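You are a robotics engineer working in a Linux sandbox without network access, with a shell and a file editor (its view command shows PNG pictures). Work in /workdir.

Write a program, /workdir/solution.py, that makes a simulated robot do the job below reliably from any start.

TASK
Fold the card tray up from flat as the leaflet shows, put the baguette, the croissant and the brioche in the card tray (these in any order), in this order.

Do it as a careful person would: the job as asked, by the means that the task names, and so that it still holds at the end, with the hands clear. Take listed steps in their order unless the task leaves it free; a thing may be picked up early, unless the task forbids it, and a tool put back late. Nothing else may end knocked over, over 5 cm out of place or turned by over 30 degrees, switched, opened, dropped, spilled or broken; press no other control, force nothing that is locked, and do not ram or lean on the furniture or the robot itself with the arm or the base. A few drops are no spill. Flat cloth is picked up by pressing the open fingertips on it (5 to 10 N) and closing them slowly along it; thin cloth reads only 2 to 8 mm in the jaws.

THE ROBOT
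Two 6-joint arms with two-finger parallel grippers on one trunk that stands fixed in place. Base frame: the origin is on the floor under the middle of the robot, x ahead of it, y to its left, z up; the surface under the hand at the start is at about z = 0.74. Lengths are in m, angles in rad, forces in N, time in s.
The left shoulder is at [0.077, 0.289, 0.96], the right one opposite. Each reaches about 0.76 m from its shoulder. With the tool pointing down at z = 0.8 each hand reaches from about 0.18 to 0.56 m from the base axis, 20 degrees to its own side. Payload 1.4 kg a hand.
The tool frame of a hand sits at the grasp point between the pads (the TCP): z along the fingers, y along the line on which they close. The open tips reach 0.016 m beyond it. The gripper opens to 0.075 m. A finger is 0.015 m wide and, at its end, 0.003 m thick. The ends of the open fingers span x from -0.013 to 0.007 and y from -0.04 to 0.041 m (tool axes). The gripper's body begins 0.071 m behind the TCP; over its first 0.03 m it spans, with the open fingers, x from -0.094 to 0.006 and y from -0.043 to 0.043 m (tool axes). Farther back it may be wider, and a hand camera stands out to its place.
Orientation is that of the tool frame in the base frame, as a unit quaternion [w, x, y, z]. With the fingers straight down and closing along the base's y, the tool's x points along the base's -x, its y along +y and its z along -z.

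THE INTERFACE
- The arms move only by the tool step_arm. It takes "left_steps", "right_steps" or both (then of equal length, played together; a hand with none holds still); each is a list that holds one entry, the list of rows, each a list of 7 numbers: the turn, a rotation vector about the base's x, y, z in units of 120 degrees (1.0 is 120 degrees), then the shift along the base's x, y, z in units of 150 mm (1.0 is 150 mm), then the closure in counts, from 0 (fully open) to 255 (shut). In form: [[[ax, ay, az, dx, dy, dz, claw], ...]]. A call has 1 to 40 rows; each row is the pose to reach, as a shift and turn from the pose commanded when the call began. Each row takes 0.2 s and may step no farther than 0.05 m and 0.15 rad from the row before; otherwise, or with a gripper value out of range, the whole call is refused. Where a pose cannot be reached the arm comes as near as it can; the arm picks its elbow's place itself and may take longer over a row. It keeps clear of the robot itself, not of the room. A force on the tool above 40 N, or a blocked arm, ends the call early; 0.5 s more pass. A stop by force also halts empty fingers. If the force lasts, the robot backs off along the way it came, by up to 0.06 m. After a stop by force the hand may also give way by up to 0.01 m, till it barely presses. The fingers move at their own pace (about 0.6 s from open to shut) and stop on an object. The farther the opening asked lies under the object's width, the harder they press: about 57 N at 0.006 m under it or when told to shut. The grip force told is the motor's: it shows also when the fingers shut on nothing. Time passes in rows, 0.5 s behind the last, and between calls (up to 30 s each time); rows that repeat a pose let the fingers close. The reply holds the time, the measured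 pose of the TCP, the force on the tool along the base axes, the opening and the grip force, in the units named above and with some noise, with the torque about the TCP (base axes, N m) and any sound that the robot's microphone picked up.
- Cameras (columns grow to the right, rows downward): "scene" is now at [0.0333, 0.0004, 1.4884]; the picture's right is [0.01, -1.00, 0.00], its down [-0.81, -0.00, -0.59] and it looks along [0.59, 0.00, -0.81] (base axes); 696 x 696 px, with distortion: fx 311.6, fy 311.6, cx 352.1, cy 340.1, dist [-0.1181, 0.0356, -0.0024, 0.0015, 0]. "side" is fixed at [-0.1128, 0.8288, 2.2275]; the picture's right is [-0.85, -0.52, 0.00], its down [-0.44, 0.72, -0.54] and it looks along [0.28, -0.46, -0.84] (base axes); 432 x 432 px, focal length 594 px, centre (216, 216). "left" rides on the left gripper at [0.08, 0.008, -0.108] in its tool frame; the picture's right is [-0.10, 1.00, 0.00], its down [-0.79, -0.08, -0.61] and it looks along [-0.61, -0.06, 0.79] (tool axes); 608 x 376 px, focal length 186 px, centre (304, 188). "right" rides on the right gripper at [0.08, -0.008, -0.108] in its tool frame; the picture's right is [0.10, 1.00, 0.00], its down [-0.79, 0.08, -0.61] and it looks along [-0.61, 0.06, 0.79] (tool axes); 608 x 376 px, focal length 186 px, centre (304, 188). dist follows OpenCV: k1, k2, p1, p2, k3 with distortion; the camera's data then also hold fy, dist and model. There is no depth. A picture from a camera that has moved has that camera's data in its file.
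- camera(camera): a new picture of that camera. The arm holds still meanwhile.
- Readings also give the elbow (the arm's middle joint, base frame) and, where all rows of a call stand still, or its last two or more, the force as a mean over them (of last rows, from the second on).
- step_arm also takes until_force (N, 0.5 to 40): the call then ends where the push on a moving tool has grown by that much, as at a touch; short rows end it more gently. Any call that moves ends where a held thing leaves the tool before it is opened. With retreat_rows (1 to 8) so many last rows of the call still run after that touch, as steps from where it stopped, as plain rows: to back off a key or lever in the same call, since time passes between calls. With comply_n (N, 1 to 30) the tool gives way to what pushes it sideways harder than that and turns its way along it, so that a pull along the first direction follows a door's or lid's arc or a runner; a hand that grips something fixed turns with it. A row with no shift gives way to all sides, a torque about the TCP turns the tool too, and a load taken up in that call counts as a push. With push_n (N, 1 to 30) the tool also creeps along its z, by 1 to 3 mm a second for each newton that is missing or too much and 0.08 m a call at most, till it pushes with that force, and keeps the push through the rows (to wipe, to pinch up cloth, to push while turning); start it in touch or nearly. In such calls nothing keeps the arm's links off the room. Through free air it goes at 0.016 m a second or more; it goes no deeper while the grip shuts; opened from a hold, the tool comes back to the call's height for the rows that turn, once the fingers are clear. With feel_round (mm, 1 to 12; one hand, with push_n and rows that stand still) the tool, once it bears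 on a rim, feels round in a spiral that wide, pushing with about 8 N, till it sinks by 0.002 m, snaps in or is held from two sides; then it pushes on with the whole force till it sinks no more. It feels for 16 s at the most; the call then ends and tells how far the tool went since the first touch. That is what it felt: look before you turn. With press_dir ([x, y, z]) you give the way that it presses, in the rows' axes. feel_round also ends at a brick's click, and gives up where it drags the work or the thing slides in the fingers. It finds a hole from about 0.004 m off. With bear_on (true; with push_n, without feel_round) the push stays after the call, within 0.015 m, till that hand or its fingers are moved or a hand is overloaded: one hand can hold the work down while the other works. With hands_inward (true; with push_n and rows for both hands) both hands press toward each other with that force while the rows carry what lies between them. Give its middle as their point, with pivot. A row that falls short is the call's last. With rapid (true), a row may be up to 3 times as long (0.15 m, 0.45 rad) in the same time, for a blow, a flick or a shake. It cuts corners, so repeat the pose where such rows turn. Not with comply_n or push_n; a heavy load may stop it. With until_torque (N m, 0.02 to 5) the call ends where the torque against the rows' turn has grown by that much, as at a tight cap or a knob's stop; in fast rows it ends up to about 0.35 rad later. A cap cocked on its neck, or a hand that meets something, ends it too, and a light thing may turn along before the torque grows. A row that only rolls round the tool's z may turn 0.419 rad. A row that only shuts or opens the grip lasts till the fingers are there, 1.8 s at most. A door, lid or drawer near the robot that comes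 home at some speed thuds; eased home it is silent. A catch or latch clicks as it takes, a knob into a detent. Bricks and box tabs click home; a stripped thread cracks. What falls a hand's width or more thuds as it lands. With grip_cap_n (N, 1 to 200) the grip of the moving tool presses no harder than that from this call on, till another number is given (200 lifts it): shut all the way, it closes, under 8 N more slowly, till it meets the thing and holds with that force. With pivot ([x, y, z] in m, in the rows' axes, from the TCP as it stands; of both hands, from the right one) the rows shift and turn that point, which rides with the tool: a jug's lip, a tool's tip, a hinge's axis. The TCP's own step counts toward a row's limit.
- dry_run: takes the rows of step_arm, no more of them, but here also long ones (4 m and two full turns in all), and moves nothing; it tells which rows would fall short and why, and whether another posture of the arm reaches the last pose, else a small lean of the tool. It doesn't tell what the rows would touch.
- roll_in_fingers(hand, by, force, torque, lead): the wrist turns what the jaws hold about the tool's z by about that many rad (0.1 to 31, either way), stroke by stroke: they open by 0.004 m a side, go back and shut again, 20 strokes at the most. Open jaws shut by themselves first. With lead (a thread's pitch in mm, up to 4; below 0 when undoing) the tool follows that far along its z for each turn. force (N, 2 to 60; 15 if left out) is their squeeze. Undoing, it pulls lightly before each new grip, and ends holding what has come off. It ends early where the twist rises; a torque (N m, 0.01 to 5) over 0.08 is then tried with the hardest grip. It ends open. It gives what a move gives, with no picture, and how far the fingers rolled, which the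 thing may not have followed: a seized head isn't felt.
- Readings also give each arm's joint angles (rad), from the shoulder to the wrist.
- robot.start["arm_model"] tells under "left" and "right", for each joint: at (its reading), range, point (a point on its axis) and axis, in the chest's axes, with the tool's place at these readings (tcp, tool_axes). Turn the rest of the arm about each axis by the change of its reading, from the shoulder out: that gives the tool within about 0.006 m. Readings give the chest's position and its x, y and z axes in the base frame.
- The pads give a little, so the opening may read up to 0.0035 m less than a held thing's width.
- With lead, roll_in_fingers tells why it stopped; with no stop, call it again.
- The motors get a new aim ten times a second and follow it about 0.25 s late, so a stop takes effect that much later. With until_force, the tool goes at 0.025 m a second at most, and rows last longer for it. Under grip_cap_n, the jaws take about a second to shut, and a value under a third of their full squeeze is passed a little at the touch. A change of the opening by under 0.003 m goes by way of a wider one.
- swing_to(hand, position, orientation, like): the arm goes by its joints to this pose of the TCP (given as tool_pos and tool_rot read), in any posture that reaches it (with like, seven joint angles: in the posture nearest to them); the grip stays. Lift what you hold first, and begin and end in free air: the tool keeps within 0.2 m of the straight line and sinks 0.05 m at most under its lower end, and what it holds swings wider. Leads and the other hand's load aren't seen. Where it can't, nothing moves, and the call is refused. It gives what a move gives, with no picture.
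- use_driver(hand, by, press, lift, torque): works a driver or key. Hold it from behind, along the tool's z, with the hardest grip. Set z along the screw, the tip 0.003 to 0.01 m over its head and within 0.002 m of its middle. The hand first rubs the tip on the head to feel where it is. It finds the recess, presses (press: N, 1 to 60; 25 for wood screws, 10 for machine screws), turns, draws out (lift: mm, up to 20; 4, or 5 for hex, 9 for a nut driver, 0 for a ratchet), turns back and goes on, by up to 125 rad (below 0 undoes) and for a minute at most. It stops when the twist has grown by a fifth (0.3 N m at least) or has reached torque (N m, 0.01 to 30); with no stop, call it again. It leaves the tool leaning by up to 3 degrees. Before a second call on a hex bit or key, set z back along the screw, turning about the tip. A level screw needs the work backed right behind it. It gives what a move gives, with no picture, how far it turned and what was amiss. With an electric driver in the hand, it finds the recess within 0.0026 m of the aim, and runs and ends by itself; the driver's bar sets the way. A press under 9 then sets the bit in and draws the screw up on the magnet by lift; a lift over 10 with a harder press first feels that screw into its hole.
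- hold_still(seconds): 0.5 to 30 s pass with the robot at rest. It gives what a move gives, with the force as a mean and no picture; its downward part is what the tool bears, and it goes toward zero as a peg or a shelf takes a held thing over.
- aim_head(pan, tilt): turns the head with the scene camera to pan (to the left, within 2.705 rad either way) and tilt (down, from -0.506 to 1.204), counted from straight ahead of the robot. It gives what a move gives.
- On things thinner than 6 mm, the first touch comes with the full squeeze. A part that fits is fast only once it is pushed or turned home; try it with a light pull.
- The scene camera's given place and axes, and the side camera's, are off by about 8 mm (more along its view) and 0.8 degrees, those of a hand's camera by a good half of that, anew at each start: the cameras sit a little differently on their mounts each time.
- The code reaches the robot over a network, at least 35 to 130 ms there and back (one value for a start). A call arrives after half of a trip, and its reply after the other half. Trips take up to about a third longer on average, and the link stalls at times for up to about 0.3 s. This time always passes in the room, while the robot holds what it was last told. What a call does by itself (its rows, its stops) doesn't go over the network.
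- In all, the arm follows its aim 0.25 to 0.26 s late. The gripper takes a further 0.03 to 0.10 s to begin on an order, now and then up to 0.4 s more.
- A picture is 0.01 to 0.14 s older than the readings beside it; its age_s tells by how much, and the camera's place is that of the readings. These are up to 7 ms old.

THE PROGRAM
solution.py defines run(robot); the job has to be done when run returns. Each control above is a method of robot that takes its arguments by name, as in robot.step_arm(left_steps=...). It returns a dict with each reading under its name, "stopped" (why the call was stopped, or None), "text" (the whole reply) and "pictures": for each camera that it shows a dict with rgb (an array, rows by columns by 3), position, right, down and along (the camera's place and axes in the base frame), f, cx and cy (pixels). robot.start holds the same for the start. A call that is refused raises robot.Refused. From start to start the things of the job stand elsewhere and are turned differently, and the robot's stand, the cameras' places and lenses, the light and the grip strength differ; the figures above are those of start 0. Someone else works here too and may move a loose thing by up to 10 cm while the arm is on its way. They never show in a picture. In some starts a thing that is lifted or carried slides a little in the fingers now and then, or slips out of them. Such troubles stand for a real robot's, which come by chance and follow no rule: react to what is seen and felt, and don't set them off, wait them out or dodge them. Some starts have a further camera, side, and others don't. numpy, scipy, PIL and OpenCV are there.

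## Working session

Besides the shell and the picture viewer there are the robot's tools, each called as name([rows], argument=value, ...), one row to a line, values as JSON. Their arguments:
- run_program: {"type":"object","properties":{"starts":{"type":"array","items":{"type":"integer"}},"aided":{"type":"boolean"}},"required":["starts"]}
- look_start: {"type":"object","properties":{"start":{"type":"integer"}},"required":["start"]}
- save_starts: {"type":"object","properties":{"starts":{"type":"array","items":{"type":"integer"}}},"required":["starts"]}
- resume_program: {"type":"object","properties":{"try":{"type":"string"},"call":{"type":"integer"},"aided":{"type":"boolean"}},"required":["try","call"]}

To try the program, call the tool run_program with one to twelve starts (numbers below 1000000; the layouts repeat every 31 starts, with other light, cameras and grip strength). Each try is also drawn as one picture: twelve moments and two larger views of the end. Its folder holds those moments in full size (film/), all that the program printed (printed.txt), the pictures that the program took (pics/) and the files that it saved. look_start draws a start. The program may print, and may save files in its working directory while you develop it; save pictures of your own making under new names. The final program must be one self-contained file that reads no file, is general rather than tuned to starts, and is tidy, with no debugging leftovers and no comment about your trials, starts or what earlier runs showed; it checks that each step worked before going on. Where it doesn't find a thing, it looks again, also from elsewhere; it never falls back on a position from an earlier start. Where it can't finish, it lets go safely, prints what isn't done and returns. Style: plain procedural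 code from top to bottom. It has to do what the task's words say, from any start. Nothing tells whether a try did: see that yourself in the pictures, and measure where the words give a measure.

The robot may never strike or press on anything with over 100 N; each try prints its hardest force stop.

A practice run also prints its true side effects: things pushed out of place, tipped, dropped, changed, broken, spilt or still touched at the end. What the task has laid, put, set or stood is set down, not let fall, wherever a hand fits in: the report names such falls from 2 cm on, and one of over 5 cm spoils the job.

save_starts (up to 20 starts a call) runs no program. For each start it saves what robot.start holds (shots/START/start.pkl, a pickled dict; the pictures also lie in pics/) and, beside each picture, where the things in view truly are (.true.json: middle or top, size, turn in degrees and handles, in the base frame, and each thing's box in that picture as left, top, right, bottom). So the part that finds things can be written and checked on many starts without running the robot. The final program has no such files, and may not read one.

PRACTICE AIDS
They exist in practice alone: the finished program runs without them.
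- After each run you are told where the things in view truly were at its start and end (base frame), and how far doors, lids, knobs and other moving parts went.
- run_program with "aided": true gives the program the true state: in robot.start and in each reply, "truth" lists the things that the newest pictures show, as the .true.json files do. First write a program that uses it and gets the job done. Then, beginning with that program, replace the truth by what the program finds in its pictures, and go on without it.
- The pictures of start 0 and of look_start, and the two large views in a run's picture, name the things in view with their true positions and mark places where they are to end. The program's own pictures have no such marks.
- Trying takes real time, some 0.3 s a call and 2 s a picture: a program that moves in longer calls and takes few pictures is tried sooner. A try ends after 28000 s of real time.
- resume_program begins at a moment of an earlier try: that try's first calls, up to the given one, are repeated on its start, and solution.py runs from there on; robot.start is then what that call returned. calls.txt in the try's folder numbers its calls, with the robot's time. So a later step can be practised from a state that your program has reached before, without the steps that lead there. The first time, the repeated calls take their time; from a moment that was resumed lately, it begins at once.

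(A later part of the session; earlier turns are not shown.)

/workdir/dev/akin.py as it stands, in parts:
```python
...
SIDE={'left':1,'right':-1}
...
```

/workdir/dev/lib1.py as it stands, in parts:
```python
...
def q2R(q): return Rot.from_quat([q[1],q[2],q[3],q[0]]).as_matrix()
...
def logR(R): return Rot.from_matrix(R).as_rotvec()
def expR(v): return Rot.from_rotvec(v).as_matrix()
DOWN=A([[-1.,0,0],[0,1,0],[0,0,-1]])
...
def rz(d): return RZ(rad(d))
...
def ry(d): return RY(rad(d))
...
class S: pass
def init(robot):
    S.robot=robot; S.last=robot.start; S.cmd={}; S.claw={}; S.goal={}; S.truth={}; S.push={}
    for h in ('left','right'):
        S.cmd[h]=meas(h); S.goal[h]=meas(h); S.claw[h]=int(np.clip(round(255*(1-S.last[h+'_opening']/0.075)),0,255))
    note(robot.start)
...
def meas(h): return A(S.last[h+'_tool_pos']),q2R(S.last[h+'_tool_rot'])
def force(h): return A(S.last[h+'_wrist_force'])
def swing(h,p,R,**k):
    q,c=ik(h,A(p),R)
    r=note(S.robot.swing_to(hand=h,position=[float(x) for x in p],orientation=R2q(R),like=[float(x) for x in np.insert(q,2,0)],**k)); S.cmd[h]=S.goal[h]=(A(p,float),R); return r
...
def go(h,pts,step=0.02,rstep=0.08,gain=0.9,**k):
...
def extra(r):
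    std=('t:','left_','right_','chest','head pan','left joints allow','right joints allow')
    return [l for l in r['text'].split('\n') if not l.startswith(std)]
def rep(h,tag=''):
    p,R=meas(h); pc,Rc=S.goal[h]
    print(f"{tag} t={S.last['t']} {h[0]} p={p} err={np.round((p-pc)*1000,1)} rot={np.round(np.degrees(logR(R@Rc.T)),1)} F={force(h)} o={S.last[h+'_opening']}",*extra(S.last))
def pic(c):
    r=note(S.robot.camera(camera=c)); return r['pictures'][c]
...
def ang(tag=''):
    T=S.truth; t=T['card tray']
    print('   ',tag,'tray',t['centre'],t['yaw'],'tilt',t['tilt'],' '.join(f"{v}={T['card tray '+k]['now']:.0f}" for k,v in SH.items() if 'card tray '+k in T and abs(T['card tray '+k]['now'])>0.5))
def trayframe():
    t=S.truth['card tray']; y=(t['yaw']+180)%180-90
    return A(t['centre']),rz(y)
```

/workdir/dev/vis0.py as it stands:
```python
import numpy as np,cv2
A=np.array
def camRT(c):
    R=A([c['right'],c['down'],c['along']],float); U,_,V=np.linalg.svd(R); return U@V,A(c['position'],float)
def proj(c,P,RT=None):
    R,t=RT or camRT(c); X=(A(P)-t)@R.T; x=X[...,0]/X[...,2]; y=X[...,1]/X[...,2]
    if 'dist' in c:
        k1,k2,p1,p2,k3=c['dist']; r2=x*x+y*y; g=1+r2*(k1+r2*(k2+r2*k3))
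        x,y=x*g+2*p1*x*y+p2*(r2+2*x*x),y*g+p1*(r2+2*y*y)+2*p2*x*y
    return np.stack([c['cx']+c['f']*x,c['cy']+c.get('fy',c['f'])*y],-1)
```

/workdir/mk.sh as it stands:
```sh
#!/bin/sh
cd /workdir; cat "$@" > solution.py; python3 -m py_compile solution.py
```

View /workdir/v/a.png

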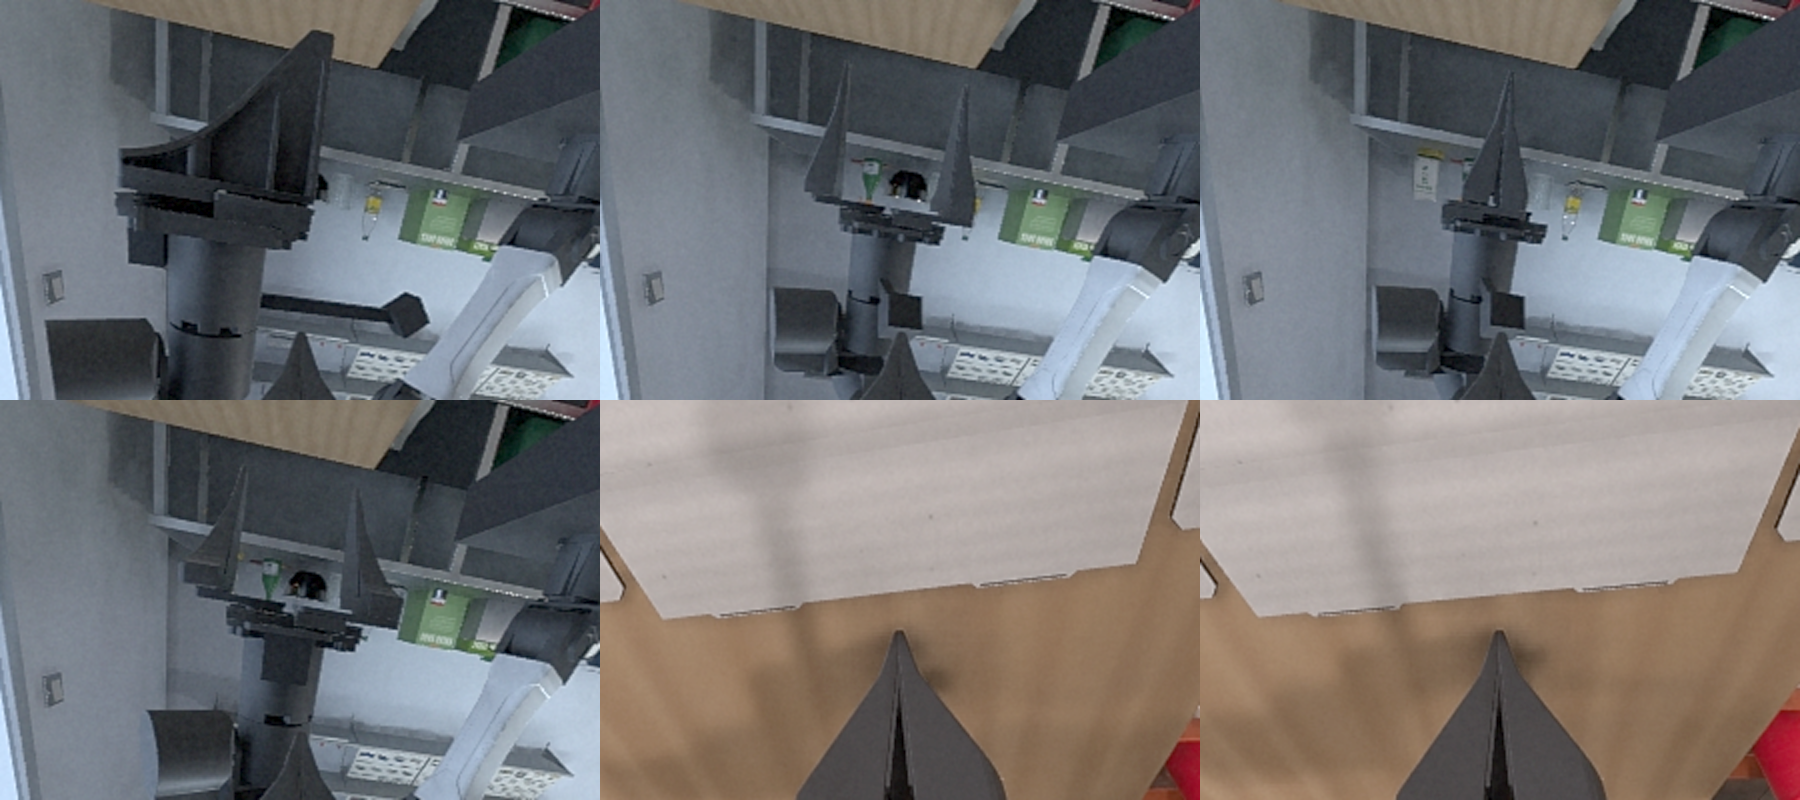

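```bash
cd /workdir; python3 - <<'E'
import json,glob,numpy as np,collections
np.set_printoptions(precision=4,suppress=True)
D=collections.defaultdict(list)
for s in range(31):
    T={}
    for f in glob.glob(f'/workdir/shots/{s}/pics/*.true.json'):
        for t in json.load(open(f))['things']: T[t['name']]=t
    c=np.array(T['card tray']['centre']); y=np.radians(T['card tray']['yaw'])
    R=np.array([[np.cos(y),np.sin(y),0],[-np.sin(y),np.cos(y),0],[0,0,1]])
    for n,t in T.items():
        if 'pivot' in t:
            k=n.replace('card tray ','').replace('left ','').replace('right ','').replace('front ','').replace('back ','')
            D[k+' pivot'].append(abs(R@(t['pivot']-c))); D[k+' centre'].append(abs(R@(t['centre']-c)))
            if 'handles' in t: D[k+' h'].append(abs(R@(t['handles'][0]-c)))
for k,v in D.items(): print(k,np.mean(v,0),len(v))
E
cat > dev/vis1.py <<'E'
from scipy.optimize import least_squares
from scipy.spatial.transform import Rotation as Rot
from scipy.ndimage import map_coordinates
# tray frame: x = short axis (v), y = long axis (u), z up, origin in the middle of the base's mid-plane
G=dict(wall=0.1325,ear0=0.1315,ear1=0.128,earu1=0.165,earv2=0.118,earu=0.1925,earin=0.0905,flap=0.202,flapv=0.083,slot0=0.029,slot1=0.065,slota=0.1045,slotb=0.1075)
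def edges(g):
    E=[]
    for a in (1,-1):
        E.append(((a*g['wall'],-0.106),(a*g['wall'],0.106),(a,0)))
        for b in (1,-1):
            E.append(((a*g['ear0'],b*0.112),(a*g['ear1'],b*g['earu1']),(a,0)))
            E.append(((a*g['ear1'],b*g['earu1']),(a*g['earv2'],b*g['earu']),(a,b*.3)))
            E.append(((a*g['earv2'],b*g['earu']),(a*0.095,b*g['earu']),(0,b)))
            E.append(((a*g['flapv'],b*0.192),(a*g['flapv'],b*g['flap']),(a,0)))
            E.append(((a*g['flapv'],b*g['flap']),(a*0.068,b*g['flap']),(0,b)))
        E.append(((-0.026,a*g['flap']),(0.026,a*g['flap']),(0,a)))
    return E
def samples(g,counts=None):
    P=[];N=[];D=[]
    for k,(a,b,n) in enumerate(edges(g)):
        a0,b0,_=edges(G)[k]; m=max(2,int(np.linalg.norm(A(a0)-b0)/0.005)); a=A(a);b=A(b)
        d=(b-a)/np.linalg.norm(b-a); nn=A([-d[1],d[0]]); nn*=np.sign(nn@n)
        for t in (np.arange(m)+.5)/m: P.append([*(a+(b-a)*t),0.001]); N.append([*nn,0]); D.append([*d,0])
    return A(P),A(N),A(D)
def cardness(rgb):
    f=rgb.astype(np.float32); return f[...,2]-0.45*f[...,0]
def find_edges(c,img,P,N,D,RT,rng):
    p=proj(c,P,RT); d=proj(c,P+D*0.002,RT)-p; d/=np.linalg.norm(d,axis=1,keepdims=True); n=np.c_[-d[:,1],d[:,0]]
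    n*=np.sign(np.sum(n*(proj(c,P+N*0.002,RT)-p),1))[:,None]
    s=np.arange(-rng-2,rng+2.01,0.5); X=p[:,None]+s[None,:,None]*n[:,None]
    v=sum(map_coordinates(img,[X[...,1]+k*d[:,1:],X[...,0]+k*d[:,:1]],order=1,cval=np.nan) for k in(-1,0,1))/3
    R=c['rgb'][...,0].astype(np.float32)-c['rgb'][...,2]
    w=map_coordinates(R,[X[...,1],X[...,0]],order=1,cval=np.nan)
    g=v[:,:-4]-v[:,4:]; g=np.where(np.roll(w,-3,1)[:,4:]>20,g,0); g=np.nan_to_num(g); k=np.clip(g.argmax(1),1,g.shape[1]-2); i=np.arange(len(k))
    a,b,cc=g[i,k-1],g[i,k],g[i,k+1]; off=s[k+2]+0.25*np.clip((a-cc)/np.minimum(a-2*b+cc,-1e-6),-2,2)
    z=((P-RT[1])@RT[0].T)[:,2]
    ok=(b>15)&(z>0.03)
    return p+off[:,None]*n,n,ok
def fit(c,RT,g=G,ranges=(22,14,8,4,2.5)):
    img=cardness(c['rgb']); P,N,D=samples(g); R,t=RT
    for rng in ranges:
        q,n,ok=find_edges(c,img,P,N,D,(R,t),rng)
        def f(x): return np.r_[np.sum((proj(c,P[ok],(R@Rot.from_rotvec(x[:3]).as_matrix(),t+x[3:]))-q[ok])*n[ok],1),x[:3]*3,x[3:]*30]
        s=least_squares(f,np.zeros(6),loss='cauchy',f_scale=max(rng/6,.5),x_scale=[.01]*3+[.002]*3)
        R=R@Rot.from_rotvec(s.x[:3]).as_matrix(); t=t+s.x[3:]
    r=s.fun[:-6]
    return (R,t),(q,n,ok),np.median(abs(r)),(abs(r)<1).sum()
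E
cat > dev/t1.py <<'E'
exec(open('dev/akin.py').read()+open('dev/lib1.py').read()+open('dev/vis0.py').read()+open('dev/vis1.py').read())
out=[]
for st in (1,20):
    L,M,T=pickle.load(open(f'runs/005_start{st}/id.pkl','rb'))
    S.truth=T; c0,R0=trayframe()
    for h,pc,Rc,r in L:
        if 'pic' not in r: continue
        c=r['pic']; R,t=camRT(c); RT=(R@R0,R0.T@(t-c0))
        RT2,obs,med,n=fit(c,RT)
        Rt=RT2[0]@R0.T; tt=R0@RT2[1]+c0
        dR=Rt.T@R; tip=A(r['left_tool_pos']); tip2=dR@(tip-t)+tt
        print(st,n,round(med,2),'rot',np.round(np.degrees(logR(dR)),1),'cam',np.round((tt-t)*1000,1),'tcp',np.round((tip2-tip)*1000,1),r['left_joint angles'])
        out.append((st,c,RT2,obs,r,c0,R0))
pickle.dump(out,open('dev/fits.pkl','wb'))
E
python3 dev/t1.py
```

```text
ear pivot [0.1084 0.1111 0.    ] 92
ear centre [0.148  0.1091 0.    ] 92
ear h [0.1848 0.1051 0.    ] 92
outer wall pivot [0.1108 0.0006 0.    ] 61
outer wall centre [0.1329 0.0006 0.    ] 61
wall top pivot [0.1548 0.0007 0.    ] 59
wall top centre [0.1573 0.0007 0.    ] 59
inner wall pivot [0.1597 0.0007 0.    ] 47
inner wall centre [0.1813 0.0008 0.    ] 47
inner wall h [0.1949 0.0009 0.    ] 47
wall pivot [0.0005 0.0885 0.    ] 61
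wall centre [0.0005 0.1106 0.    ] 61
1 86 0.11 rot [ 1.4  3.5 -0. ] cam [ 14.2 -11.7  14. ] tcp [ 9.2 -9.6 10.6] [0.197, 0.253, 0.0, 2.082, 0.613, 1.78, 0.93]
1 160 0.12 rot [ 0.7 -1.4 -1.8] cam [ 0.5  3.8 -0. ] tcp [1.4 0.9 2.5] [0.279, 0.052, 0.0, 2.309, 0.368, 1.599, 0.197]
1 99 0.15 rot [ 1.2 -1.1 -1.3] cam [-2.2 -1.7  2.2] tcp [-1.5 -3.1  4.1] [0.389, 0.374, 0.0, 1.847, 0.49, 1.89, 0.016]
1 146 0.11 rot [ 0.1 -0.7 -1.8] cam [ 1.9 -0.8 -1.2] tcp [ 1.5 -3.1 -0.4] [0.674, 0.237, 0.0, 2.044, 0.759, 1.817, -0.08]
1 113 0.14 rot [ 0.6  2.1 -0.7] cam [  4.5 -10.4  13.2] tcp [  2.6 -10.7  10.4] [0.459, 0.148, 0.0, 2.077, 0.866, 1.997, 0.976]
1 158 0.16 rot [-0.1 -1.5 -1.8] cam [-2.   4.7 -3.5] tcp [ 1.   2.  -1.5] [0.555, 0.445, 0.0, 1.698, 0.92, 1.447, 0.969]
1 113 0.14 rot [-0.1 -0.4 -2.4] cam [ 3.1  0.  -1. ] tcp [ 1.7 -3.4 -0.3] [0.55, 0.63, 0.0, 1.4, 0.967, 1.824, -0.288]
1 109 0.13 rot [-0.7 -1.3 -2.4] cam [ 5.6  8.6 -3. ] tcp [ 4.2  4.5 -0.4] [0.513, 0.63, 0.0, 1.33, 0.937, 1.436, -0.073]
1 162 0.12 rot [-0.4 -1.2 -2.3] cam [-2.7  4.6 -2.3] tcp [ 0.2  0.5 -0.5] [0.356, 0.213, 0.0, 2.075, 0.778, 1.573, 0.73]
1 115 0.13 rot [-0.2 -1.1 -2.2] cam [ 3.4  6.9 -1.1] tcp [2.2 3.2 0.9] [0.522, 0.552, 0.0, 1.616, 0.611, 1.669, -0.194]
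1 151 0.14 rot [ 0.2 -1.7 -2.3] cam [ 1.   2.7 -1.4] tcp [ 1.8 -0.7  1.2] [0.201, 0.33, 0.0, 1.834, 0.771, 1.48, -0.044]
1 87 0.17 rot [-1.3 -1.9 -2.4] cam [-9.3  7.1  0.9] tcp [-3.8  1.8  2.2] [0.271, 0.806, 0.0, 1.059, 1.384, 1.841, 0.749]
1 108 0.09 rot [ 0.6 -1.5 -2. ] cam [-3.7  2.2 -1.1] tcp [-0.9 -0.3  1.7] [0.159, 0.248, 0.0, 2.07, 0.578, 1.473, 0.623]
1 125 0.11 rot [-0.9 -0.1 -1.5] cam [-1.3  3.3 -0.1] tcp [ 0.9  0.1 -1.2] [0.611, 0.518, 0.0, 1.689, 1.152, 1.901, 1.279]
1 162 0.14 rot [ 0.  -1.7 -2.1] cam [ 0.4  1.4 -1.5] tcp [ 2.  -1.5  0.9] [0.159, 0.199, 0.0, 1.995, 0.878, 1.494, -0.082]
20 90 0.11 rot [-0.6  0.5 -3.5] cam [-7.9  3.5  6.8] tcp [-4.8 -2.6  5.4] [0.194, 0.25, 0.0, 2.086, 0.606, 1.784, 0.934]
20 144 0.16 rot [ 0.3 -0.3 -3.6] cam [-0.3 10.3  3.1] tcp [-1.4  3.5  3.6] [0.283, 0.045, 0.0, 2.311, 0.37, 1.599, 0.199]
20 94 0.15 rot [-2.1  1.2 -5.3] cam [ 9.7 27.6 -2. ] tcp [ 6.2 14.7 -3.6] [0.386, 0.377, 0.0, 1.847, 0.497, 1.888, 0.012]
20 139 0.09 rot [ 0.2  0.9 -3. ] cam [4.  4.4 4.6] tcp [0.  0.8 3.3] [0.674, 0.243, 0.0, 2.044, 0.763, 1.819, -0.079]
20 110 0.11 rot [-0.6  1.  -3.2] cam [-7.1  4.2  5. ] tcp [-4.7 -1.8  2.8] [0.461, 0.154, 0.0, 2.07, 0.869, 1.998, 0.979]
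20 160 0.17 rot [-0.9 -0.6 -3.1] cam [-3.6 10.6  2. ] tcp [-2.1  4.6  2.8] [0.56, 0.449, 0.0, 1.691, 0.92, 1.447, 0.972]
20 105 0.16 rot [-0.1  1.1 -3.6] cam [4.4 3.9 4.8] tcp [-0.7 -0.9  3.5] [0.55, 0.628, 0.0, 1.396, 0.96, 1.826, -0.29]
20 97 0.07 rot [-0.6 -0.4 -3.5] cam [ 4.6 12.4  2.1] tcp [0.4 7.1 3.4] [0.511, 0.632, 0.0, 1.339, 0.932, 1.435, -0.075]
20 159 0.17 rot [-1.  -0.2 -3.6] cam [-4.   8.1  3.4] tcp [-2.6  0.9  3.5] [0.358, 0.211, 0.0, 2.073, 0.775, 1.573, 0.731]
20 97 0.09 rot [ 0.2  0.  -3.3] cam [2.  9.8 4.7] tcp [-2.   5.   4.4] [0.522, 0.552, 0.0, 1.616, 0.607, 1.67, -0.199]
20 138 0.17 rot [-0.3 -0.6 -3.8] cam [1.4 7.9 2.6] tcp [-0.7  1.3  3.7] [0.202, 0.323, 0.0, 1.836, 0.771, 1.482, -0.04]
20 91 0.17 rot [-1.2  0.7 -2.6] cam [-2.   1.7  8.9] tcp [-0.6 -3.6  6.8] [0.272, 0.81, 0.0, 1.051, 1.386, 1.847, 0.757]
20 108 0.13 rot [-0.3 -0.6 -3.7] cam [-4.   8.1  2.8] tcp [-2.3  1.3  3.8] [0.161, 0.257, 0.0, 2.066, 0.574, 1.475, 0.628]
20 125 0.14 rot [-1.4  1.1 -2.5] cam [-3.4  4.3  6.8] tcp [-1.7 -0.9  3.4] [0.616, 0.525, 0.0, 1.676, 1.168, 1.901, 1.29]
20 159 0.16 rot [-0.6 -0.5 -3.5] cam [1.6 6.4 3.3] tcp [0.1 0.5 4.4] [0.157, 0.202, 0.0, 1.988, 0.878, 1.489, -0.084]
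```

```bash
cd /workdir; cat > dev/t2.py <<'E'
exec(open('dev/akin.py').read()+open('dev/lib1.py').read()+open('dev/vis0.py').read()+open('dev/vis1.py').read())
out=[o for o in pickle.load(open('dev/fits.pkl','rb')) if o[3][2].sum()>135]
keys=['ear0','ear1','earu1','earv2','earu','flap','flapv']
g=dict(G); g['wall']=0.1327
RTs=[o[2] for o in out]
for it in range(4):
    obs=[]
    for i,o in enumerate(out):
        RTs[i],ob,med,n=fit(o[1],RTs[i],g,(4,2.5)); obs.append(ob)
    def f(x):
        gg=dict(g); gg.update(zip(keys,x[:len(keys)])); P,_,_=samples(gg); r=[]
        for i,o in enumerate(out):
            y=x[len(keys)+6*i:][:6]; q,n,ok=obs[i]
            r.append(np.sum((proj(o[1],P[ok],(RTs[i][0]@expR(y[:3]),RTs[i][1]+y[3:]))-q[ok])*n[ok],1))
        return np.concatenate(r)
    s=least_squares(f,np.r_[[g[k] for k in keys],np.zeros(6*len(out))],loss='cauchy',f_scale=.4,x_scale=.001,max_nfev=15)
    g.update(zip(keys,s.x[:len(keys)])); print({k:round(float(g[k]),4) for k in keys},np.median(abs(s.fun)))
# average rectified quarter
v,u=np.meshgrid(np.arange(0.14,-0.0,-0.0002),np.arange(0.21,0.0,-0.0002),indexing='ij')
st=[]
for i,o in enumerate(out):
  for a in(1,-1):
    for b in (1,-1):
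      W=np.stack([a*v,b*u,0*u+0.001],-1); m=proj(o[1],W,RTs[i]).astype(np.float32)
      if np.linalg.norm(RTs[i][1]-[a*.07,b*.15,0])<0.29 : st.append(cv2.remap(o[1]['rgb'],m[...,0],m[...,1],cv2.INTER_CUBIC))
print(len(st)); im=np.median(A(st),0).astype(np.uint8)
for k in range(0,22): cv2.line(im,(k*50,0),(k*50,12),(255,0,0)); cv2.putText(im,str(210-k*10),(k*50,24),0,.35,(0,0,255))
for k in range(0,14): cv2.line(im,(0,k*50),(12,k*50),(255,0,0)); cv2.putText(im,str(140-k*10),(14,k*50),0,.35,(0,0,255))
cv2.imwrite('v/a.png',im[:,:,::-1])
E
python3 dev/t2.py
```

```text
{'ear0': 0.1311, 'ear1': 0.1271, 'earu1': 0.1685, 'earv2': 0.1154, 'earu': 0.1932, 'flap': 0.2025, 'flapv': 0.0839} 0.055877210425692506
{'ear0': 0.1311, 'ear1': 0.1271, 'earu1': 0.1681, 'earv2': 0.1152, 'earu': 0.1933, 'flap': 0.2026, 'flapv': 0.0839} 0.04996018719419317
{'ear0': 0.1311, 'ear1': 0.1271, 'earu1': 0.1681, 'earv2': 0.1152, 'earu': 0.1933, 'flap': 0.2026, 'flapv': 0.0839} 0.049427390762264226
{'ear0': 0.1311, 'ear1': 0.1271, 'earu1': 0.1681, 'earv2': 0.1152, 'earu': 0.1933, 'flap': 0.2026, 'flapv': 0.0839} 0.049712093247798086
15
```

View /workdir/v/a.png

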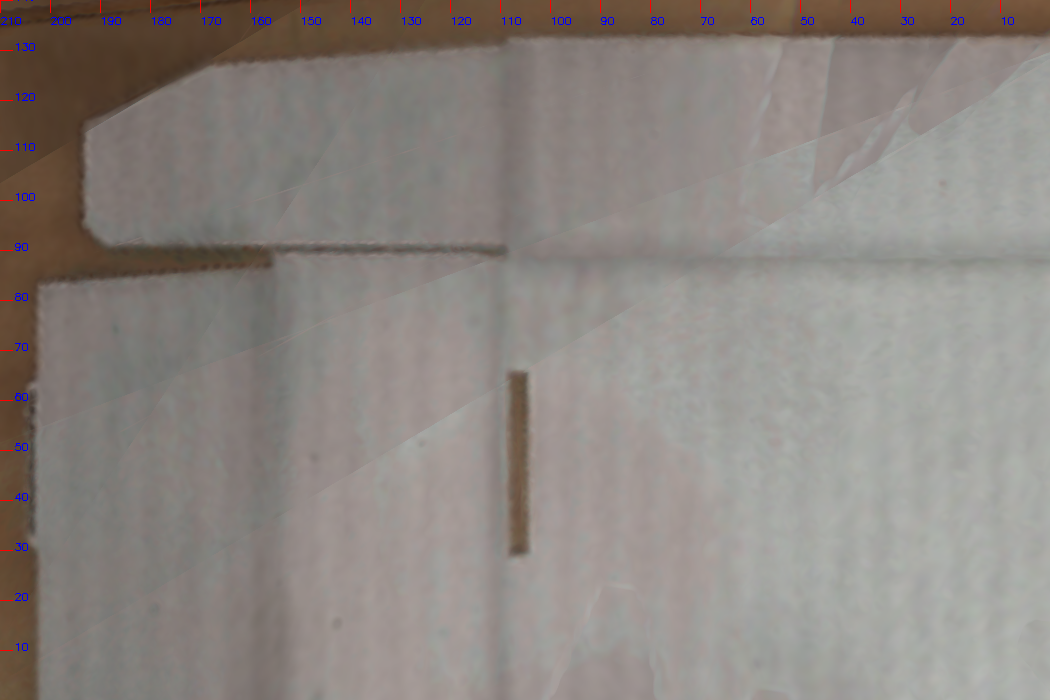

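```bash
cd /workdir; python3 - <<'E'
exec(open('dev/akin.py').read()+open('dev/lib1.py').read()+open('dev/vis0.py').read()+open('dev/vis1.py').read())
rows=[]
for h in ('left','right'):
  for x0 in (230,330):
    ims=[]
    for s in range(0,12):
        d=pickle.load(open(f'shots/{s}/start.pkl','rb')); c=d['pictures'][h]
        p,R=A(d[h+'_tool_pos']),q2R(d[h+'_tool_rot'])
        im=cv2.resize(c['rgb'][135:195,x0:x0+48],None,fx=3,fy=3,interpolation=cv2.INTER_CUBIC)
        for y in (-.0375,.0375):
            q=(proj(c,p+R@[0.006,y,0.016])-[x0,135]+.5)*3
            cv2.circle(im,(int(q[0]),int(q[1])),2,(255,0,0),-1)
        ims.append(im)
        if s==0 and x0==230:
            Rc,t=camRT(c); print(h,R.T@(t-p),Rc@R)
    rows.append(np.hstack(ims))
cv2.imwrite('v/a.png',np.vstack(rows)[:,:,::-1])
E
```

```text
left [ 0.0803  0.0088 -0.1071] [[-0.0977  0.9952  0.0018]
 [-0.7857 -0.076  -0.6139]
 [-0.6108 -0.0614  0.7894]]
right [ 0.0804 -0.0075 -0.1076] [[ 0.0967  0.9953  0.0009]
 [-0.7858  0.0768 -0.6137]
 [-0.6109  0.0587  0.7896]]
```

View /workdir/v/a.png

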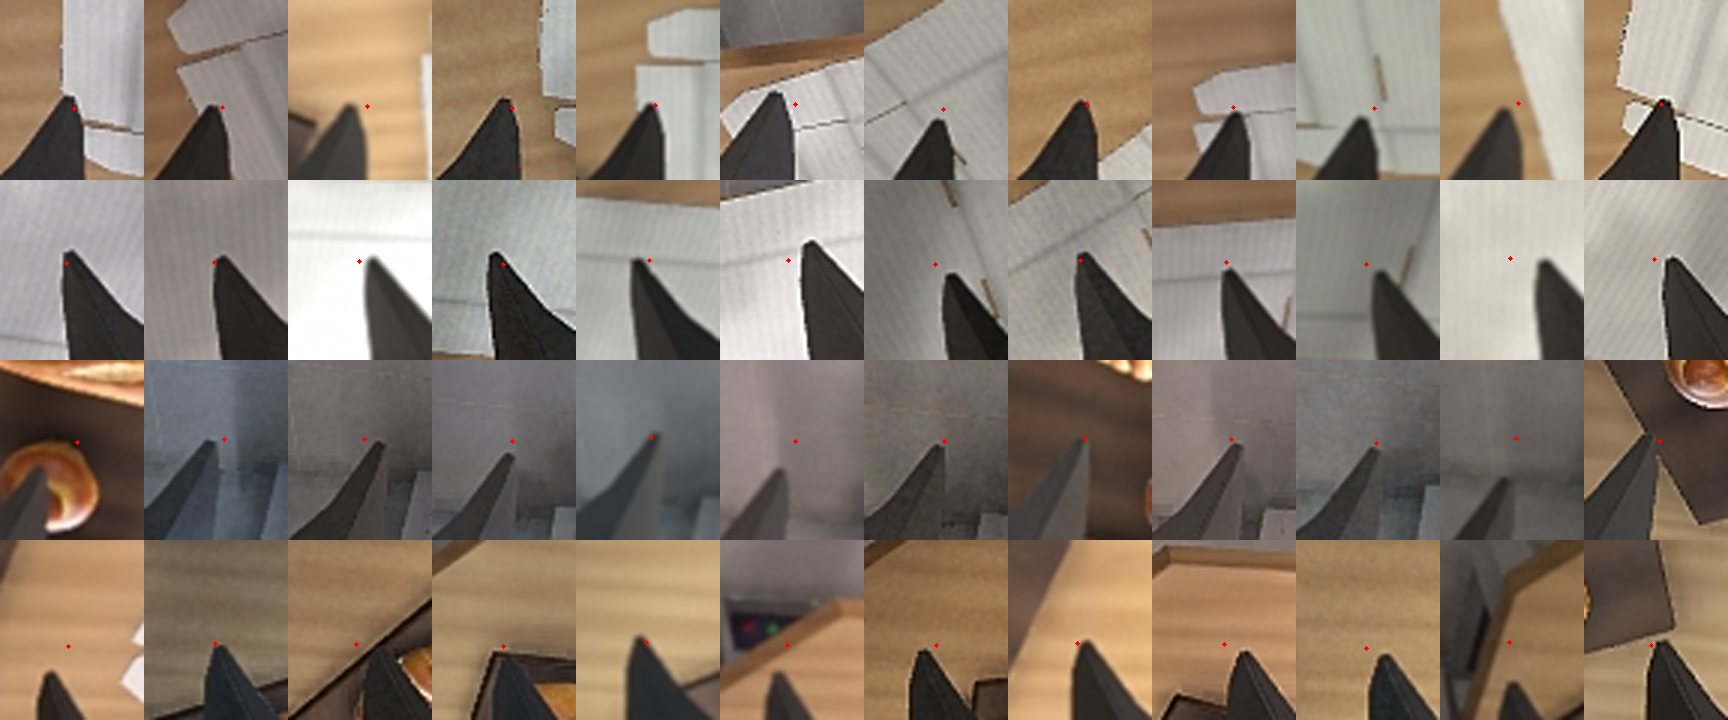

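```bash
cd /workdir; python3 - <<'E'
import re
s=open('dev/vis1.py').read()
s=re.sub(r"G=dict\(.*\)\n","G=dict(wall=0.1327,ear0=0.1311,ear1=0.1271,earu1=0.1681,earv2=0.1152,earu=0.1933,flap=0.2026,flapv=0.0839)\n",s)
open('dev/vis1.py','w').write(s)
E
cat > dev/cal1.py <<'E'
def apex(rgb,guess):
    x0,y0=int(guess[0])-25,int(guess[1])-25
    g=cv2.resize(rgb[y0:y0+55,x0:x0+50].max(2).astype(np.float32),None,fx=6,fy=6,interpolation=cv2.INTER_CUBIC)
    thr=(np.percentile(g[-40:],10)+np.percentile(g[:90],50))/2
    n,lab=cv2.connectedComponents((g<thr).astype(np.uint8)); k=np.bincount(lab[-3][lab[-3]>0]).argmax()
    ys,xs=np.nonzero(lab==k); top=ys.min(); m=ys<top+9
    return A([x0+(xs[m].mean()+.5)/6-.5,y0+(top+.5)/6-.5])
def calib(h):
    """camera place in the tool frame from the open tips"""
    c=pic(h); p,R=meas(h); Rc,t=camRT(c); Rh=Rc@R; th=R.T@(t-p); w=S.last[h+'_opening']/2+0.001
    K=A([[0.006,-w,0.016],[0.006,w,0.016]]); q=A([apex(c['rgb'],g) for g in proj(c,K,(Rh,th))])
    s=least_squares(lambda x:(proj(c,K,(Rh,th+x))-q).ravel(),np.zeros(3),x_scale=.001)
    print('calib',h,s.x,s.fun); S.eye[h]=(Rh,th+s.x)
def locate(h,tag=''):
    """tray frame as the readings of hand h have it: returns (origin, R)"""
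    c=pic(h); p,R=meas(h); Rh,th=S.eye[h]; o,T=S.frame[h]
    RT=(Rh@R.T@T,T.T@(p+R@th-o)); (Rc,t),obs,med,n=fit(c,RT)
    T2=R@Rh.T@Rc; o2=p+R@th-T2@t; S.frame[h]=(o2,T2)
    tip=T2.T@(p+R@[0,0,0.016]-o2)
    print('  locate',tag,h[0],n,round(med,2),'o',o2,'rot',np.round(np.degrees(logR(T2)),1),'tip',np.round(tip*1000,1))
def W(h,v,u,z): o,T=S.frame[h]; return o+T@[v,u,z]
def tg(h,tip,R,claw=None,at=(0,0,0.016)):
    o,T=S.frame[h]; Rw=T@R; return (o+T@A(tip)-Rw@A(at),Rw,claw)
def where(h,at=(0,0,0.016)):
    o,T=S.frame[h]; p,R=meas(h); return np.round(T.T@(p+R@A(at)-o)*1000,1)
def cl(w): return int(round(255*(1-w/0.075)))
def begin(robot):
    init(robot); S.eye={}; S.frame={h:trayframe() for h in SIDE}
E
cat > dev/e4.py <<'E'
def run(robot):
    begin(robot); h='left'
    swing('right',[0.25,-0.4,0.95],DOWN)
    swing(h,*tg(h,[-0.03,0,0.12],DOWN)[:2]); go(h,[(None,None,0)]*2); calib(h); locate(h)
    R=rz(-90)@DOWN     # tool y = +v
    w=0.064; vin=-0.1327-0.006+w
    go(h,[tg(h,[vin-w/2,-0.04,0.1],R,cl(w)),tg(h,[vin-w/2,-0.04,0.02],R,cl(w))]); rep(h); locate(h)
    go(h,[tg(h,[vin-w/2,-0.04,0.008],R)],step=0.005); rep(h); locate(h)
    go(h,[tg(h,[vin-w/2,-0.04,-0.008],R)],step=0.005); rep(h); locate(h)
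    def fing(tag):
        w=S.last[h+'_opening']; print(tag,'in',where(h,(0,w/2,.016)),'out',where(h,(0,-w/2,.016)),'F',force(h),'g',S.last[h+'_gripper_force'],*extra(S.last)); ang()
    fing('down')
    for w,a in [(0.060,0),(0.056,0),(0.052,3),(0.048,6),(0.044,9),(0.04,12),(0.035,15),(0.03,15),(0.02,15)]:
        go(h,[tg(h,[vin,-0.04,-0.008],ry(a)@R,cl(w),at=(0,w/2,0.016))],step=0.005); fing((w,a))
        if w in (0.056,0.044,0.02): pic(h)
    pic('scene'); ang('end')
E
./mk.sh dev/akin.py dev/lib1.py dev/vis0.py dev/vis1.py dev/cal1.py dev/e4.py
cat > last.sh <<'E'
#!/bin/sh
ls -d /workdir/runs/* | tail -${1:-1}
E
chmod +x last.sh
```

```text
(no output)
```

run_program(starts=[1], aided=true)

```text
start 1: the program ran to its end; ended at 22 s after 24 calls; force stops 0; side effects: card tray is still touched; picture: runs/007_start1/film.png
truly, at the start (base frame, m): card tray middle [0.413, 0.098, 0.741], turned -84.0 degrees; baguette middle [0.496, -0.276, 0.77], turned -59.0 degrees; card tray inside top [0.417, 0.098, 0.742], turned -84.0 degrees; croissant middle [0.587, -0.426, 0.771], turned -59.0 degrees; brioche middle [0.515, -0.365, 0.78], turned -59.0 degrees; card tray front wall middle [0.303, 0.086, 0.741], turned to 0.0 degrees (shut 90.0, open 0.0); card tray right front ear middle [0.32, -0.061, 0.741], turned to 0.0 degrees (shut 90.0, open 0.0); card tray right outer wall middle [0.427, -0.035, 0.741], turned to 0.0 degrees (shut 90.0, open 0.0); card tray right wall top middle [0.43, -0.059, 0.741], turned to 0.0 degrees (shut 90.0, open 0.0); card tray right inner wall middle [0.432, -0.083, 0.741], turned to 0.0 degrees (shut 90.0, open 0.0); card tray left front ear middle [0.289, 0.233, 0.741], turned to 0.0 degrees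 (shut 90.0, open 0.0); card tray left outer wall middle [0.4, 0.23, 0.741], turned to 0.0 degrees (shut 90.0, open 0.0); card tray left wall top middle [0.397, 0.254, 0.741], turned to 0.0 degrees (shut 90.0, open 0.0); card tray back wall middle [0.523, 0.109, 0.741], turned to 0.0 degrees (shut 90.0, open 0.0); card tray right back ear middle [0.537, -0.038, 0.741], turned to 0.0 degrees (shut 90.0, open 0.0); card tray left inner wall middle [0.394, 0.278, 0.741], turned to 0.0 degrees (shut 90.0, open 0.0)
truly, at the end (base frame, m): card tray middle [0.409, 0.095, 0.741], turned -85.0 degrees; baguette middle [0.496, -0.276, 0.77], turned -59.0 degrees; card tray inside top [0.413, 0.096, 0.742], turned -85.0 degrees; croissant middle [0.587, -0.426, 0.771], turned -59.0 degrees; brioche middle [0.515, -0.365, 0.78], turned -59.0 degrees; card tray front wall middle [0.299, 0.085, 0.741], turned to 0.5 degrees (shut 90.0, open 0.0); card tray right front ear middle [0.314, -0.062, 0.741], turned to 0.1 degrees (shut 90.0, open 0.0); card tray right outer wall middle [0.422, -0.037, 0.741], turned to 0.0 degrees (shut 90.0, open 0.0); card tray right wall top middle [0.424, -0.061, 0.741], turned to -0.0 degrees (shut 90.0, open 0.0); card tray right inner wall middle [0.426, -0.085, 0.741], turned to -0.0 degrees (shut 90.0, open 0.0); card tray left front ear middle [0.287, 0.233, 0.741], turned to 0.1 degrees (shut 90.0, open 0.0); card tray left outer wall middle [0.397, 0.228, 0.741], turned to 0.0 degrees (shut 90.0, open 0.0); card tray back wall middle [0.52, 0.105, 0.741], turned to -0.0 degrees (shut 90.0, open 0.0); card tray left wall top middle [0.395, 0.252, 0.741], turned to -0.0 degrees (shut 90.0, open 0.0); card tray right back ear middle [0.532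, -0.042, 0.741], turned to -0.0 degrees (shut 90.0, open 0.0); card tray left inner wall middle [0.393, 0.276, 0.741], turned to -0.0 degrees (shut 90.0, open 0.0)
truly, parts that move: card tray front wall turns from 90 (shut) to 0 (open) degrees: 0 at the start, 0 to 0.5 on the way, 0.5 at the end; card tray right front ear turns from 90 (shut) to 0 (open) degrees: 0 at the start, 0 to 0.1 on the way, 0.1 at the end; card tray right outer wall turns from 90 (shut) to 0 (open) degrees: 0 at the start, 0 to 0 on the way, 0 at the end; card tray right wall top turns from 90 (shut) to 0 (open) degrees: 0 at the start, 0 to 0 on the way, -0 at the end; card tray right inner wall turns from 90 (shut) to 0 (open) degrees: 0 at the start, 0 to 0 on the way, -0 at the end; card tray left front ear turns from 90 (shut) to 0 (open) degrees: 0 at the start, 0 to 0.1 on the way, 0.1 at the end; card tray left outer wall turns from 90 (shut) to 0 (open) degrees: 0 at the start, 0 to 0 on the way, 0 at the end; card tray left wall top turns from 90 (shut) to 0 (open) degrees: 0 at the start, 0 to 0 on the way, -0 at the end
calib left [-0.0038  0.0002  0.004 ] [-0.0464 -0.5378  0.0448  0.5201]
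  locate  l 143 0.05 o [0.4122 0.0982 0.7373] rot [0.3 1.1 7.8] tip [-30.2   1.  124.4]
 t=8.7 l p=[0.3087 0.0472 0.7743] err=[-3.9  3.3 -0.7] rot=[0.5 0.6 1.1] F=[0.1 0.1 1.9] o=0.0639
  locate  l 84 0.05 o [0.4087 0.1021 0.7389] rot [0.9 1.2 7.8] tip [-107.4  -40.3   18. ]
 t=10.0 l p=[0.3088 0.0477 0.7655] err=[-0.2 -0.   1.2] rot=[0.1 0.1 0.5] F=[0.8 0.2 2.7] o=0.0639
  locate  l 78 0.04 o [0.4097 0.1016 0.7389] rot [0.9 0.9 7.8] tip [-107.8  -39.2    9.7]
 t=11.5 l p=[0.3088 0.0478 0.7591] err=[-0.8  0.4 11.3] rot=[ 0.2 -0.3  0.2] F=[0.  0.4 8.2] o=0.0638
  locate  l 76 0.05 o [0.4098 0.1016 0.738 ] rot [0.7 0.8 7.9] tip [-107.7  -39.     4.1]
down in [-75.8 -38.9   4.3] out [-139.6  -39.1    4. ] F [0.  0.4 8.2] g 0.1
     tray [0.413, 0.098, 0.741] -84.0 tilt 0 
(0.06, 0) in [-75.2 -38.7   4.2] out [-134.9  -38.9    3.6] F [-5.5  3.9  8.9] g 0.0
     tray [0.413, 0.097, 0.741] -84.0 tilt 0 
(0.056, 0) in [-75.7 -39.1   4.1] out [-131.6  -39.3    3.7] F [-6.7  4.7  7.9] g 1.1
     tray [0.413, 0.097, 0.741] -84.0 tilt 0 
(0.052, 3) in [-77.8 -39.7   4.3] out [-129.6  -39.8    7.1] F [-6.1  3.   7.5] g 0.1
     tray [0.414, 0.097, 0.741] -84.0 tilt 0 
(0.048, 6) in [-78.6 -39.8   5. ] out [-126.1  -40.1   10.1] F [-5.6  3.2  7.6] g 0.0
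     tray [0.414, 0.097, 0.741] -84.0 tilt 0 
(0.044, 9) in [-79.8 -39.9   5.2] out [-122.8  -40.1   12.2] F [-5.3  2.9  6.9] g 0.1
     tray [0.413, 0.096, 0.741] -84.0 tilt 0 
(0.04, 12) in [-80.9 -40.1   5.5] out [-119.3  -40.3   14.3] F [-6.1  2.8  7. ] g 0.1
     tray [0.412, 0.096, 0.741] -84.0 tilt 0 
(0.035, 15) in [-82.1 -40.2   5.9] out [-115.6  -40.4   15.8] F [-5.9  2.7  6.6] g 0.1
     tray [0.412, 0.096, 0.741] -84.0 tilt 0 
(0.03, 15) in [-82.6 -40.4   5.8] out [-111.1  -40.6   14.2] F [-5.7  1.9  6.4] g 0.0
     tray [0.411, 0.096, 0.741] -85.0 tilt 0 
(0.02, 15) in [-84.1 -40.8   5.8] out [-102.7  -40.9   11.3] F [-7.7  2.2  7. ] g 0.0
     tray [0.409, 0.095, 0.741] -85.0 tilt 0 
    end tray [0.409, 0.095, 0.741] -85.0 tilt 0
```

```bash
cd /workdir; cat > dev/mont.py <<'E'
import sys,glob,cv2,numpy as np
# usage: mont.py run cam first count x0 y0 w h scale cols
run=sys.argv[1]; run=sorted(glob.glob('/workdir/runs/*'))[-1] if run=='-' else glob.glob(f'/workdir/runs/{run}*')[0]
cam=sys.argv[2]; a,n,x0,y0,w,h=map(int,sys.argv[3:9]); sc=float(sys.argv[9]); cols=int(sys.argv[10])
fs=sorted(glob.glob(f'{run}/pics/*_{cam}.png'),key=lambda f:int(f.split('/')[-1].split('_')[0]))[a:]; fs=fs[:n]; ims=[]
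for f in fs:
    im=cv2.resize(cv2.imread(f)[y0:y0+h,x0:x0+w],None,fx=sc,fy=sc,interpolation=cv2.INTER_CUBIC); cv2.putText(im,f.split('/')[-1][:-4],(3,14),0,.5,(0,0,255),1); ims.append(im)
while len(ims)%cols: ims.append(ims[0]*0)
cv2.imwrite('/workdir/v/a.png',np.vstack([np.hstack(ims[i:i+cols]) for i in range(0,len(ims),cols)]))
E
python3 dev/mont.py - left 4 6 224 110 160 100 3 3
```

```text
(no output)
```

View /workdir/v/a.png

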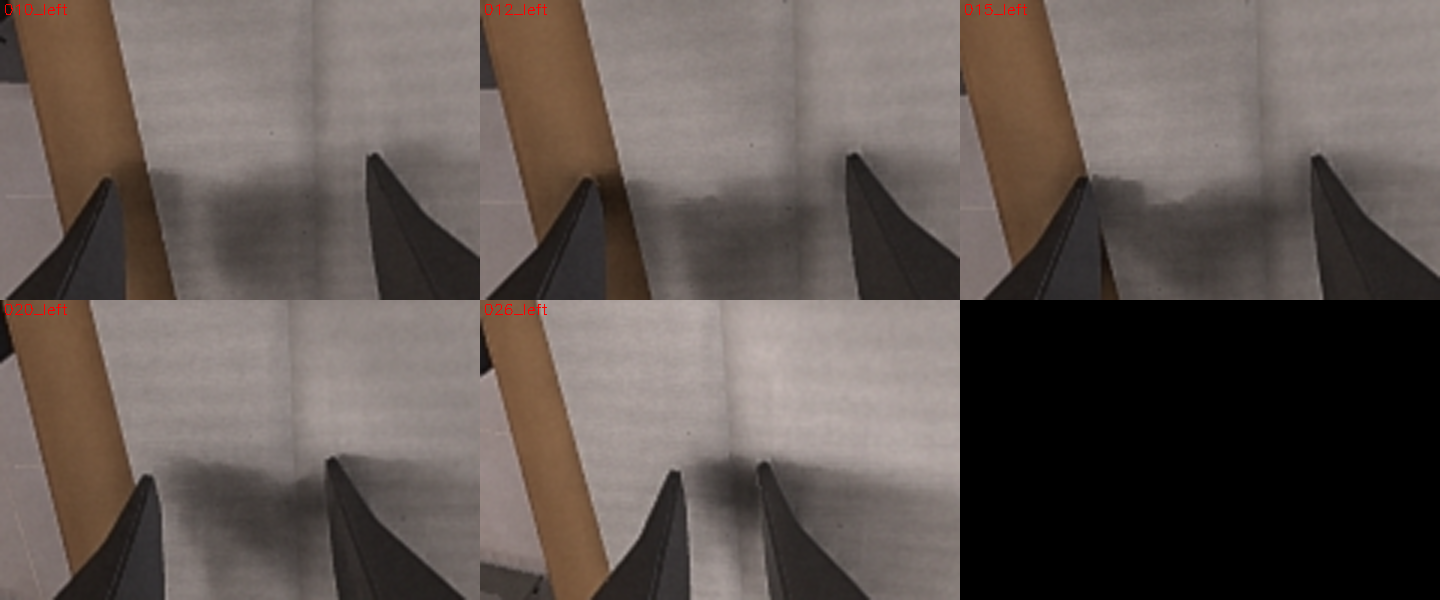

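```bash
cd /workdir; cat > dev/e4.py <<'E'
def run(robot):
    begin(robot); h='left'
    swing('right',[0.25,-0.4,0.95],DOWN)
    swing(h,*tg(h,[-0.03,0,0.12],DOWN)[:2]); go(h,[(None,None,0)]*2); calib(h); locate(h)
    R=rz(-90)@DOWN     # tool y = +v
    w=0.064; vin=-0.1327-0.004+w
    go(h,[tg(h,[vin-w/2,-0.04,0.1],R,cl(w)),tg(h,[vin-w/2,-0.04,0.02],ry(-5)@R,cl(w))]); locate(h)
    go(h,[tg(h,[vin-w/2,-0.04,0.008],ry(-5)@R)],step=0.005)
    go(h,[tg(h,[vin-w/2,-0.04,-0.008],ry(-5)@R)],step=0.005);  locate(h)
    def fing(tag):
        w=S.last[h+'_opening']; print(tag,'in',where(h,(0,w/2,.016)),'out',where(h,(0,-w/2,.016)),'F',force(h),'g',S.last[h+'_gripper_force'],*extra(S.last),'F=',S.truth['card tray front wall']['now'],S.truth['card tray']['centre'])
    fing('down')
    for w,a in [(0.060,-5),(0.056,-3),(0.052,-1),(0.048,2),(0.044,5),(0.04,8),(0.035,12),(0.03,12),(0.02,12),(0.01,6),(0,0)]:
        go(h,[tg(h,[vin,-0.04,-0.008],ry(a)@R,cl(w),at=(0,w/2,0.016))],step=0.005); pic(h); fing((w,a))
    pic('scene'); ang('end')
E
./mk.sh dev/akin.py dev/lib1.py dev/vis0.py dev/vis1.py dev/cal1.py dev/e4.py
```

```text
(no output)
```

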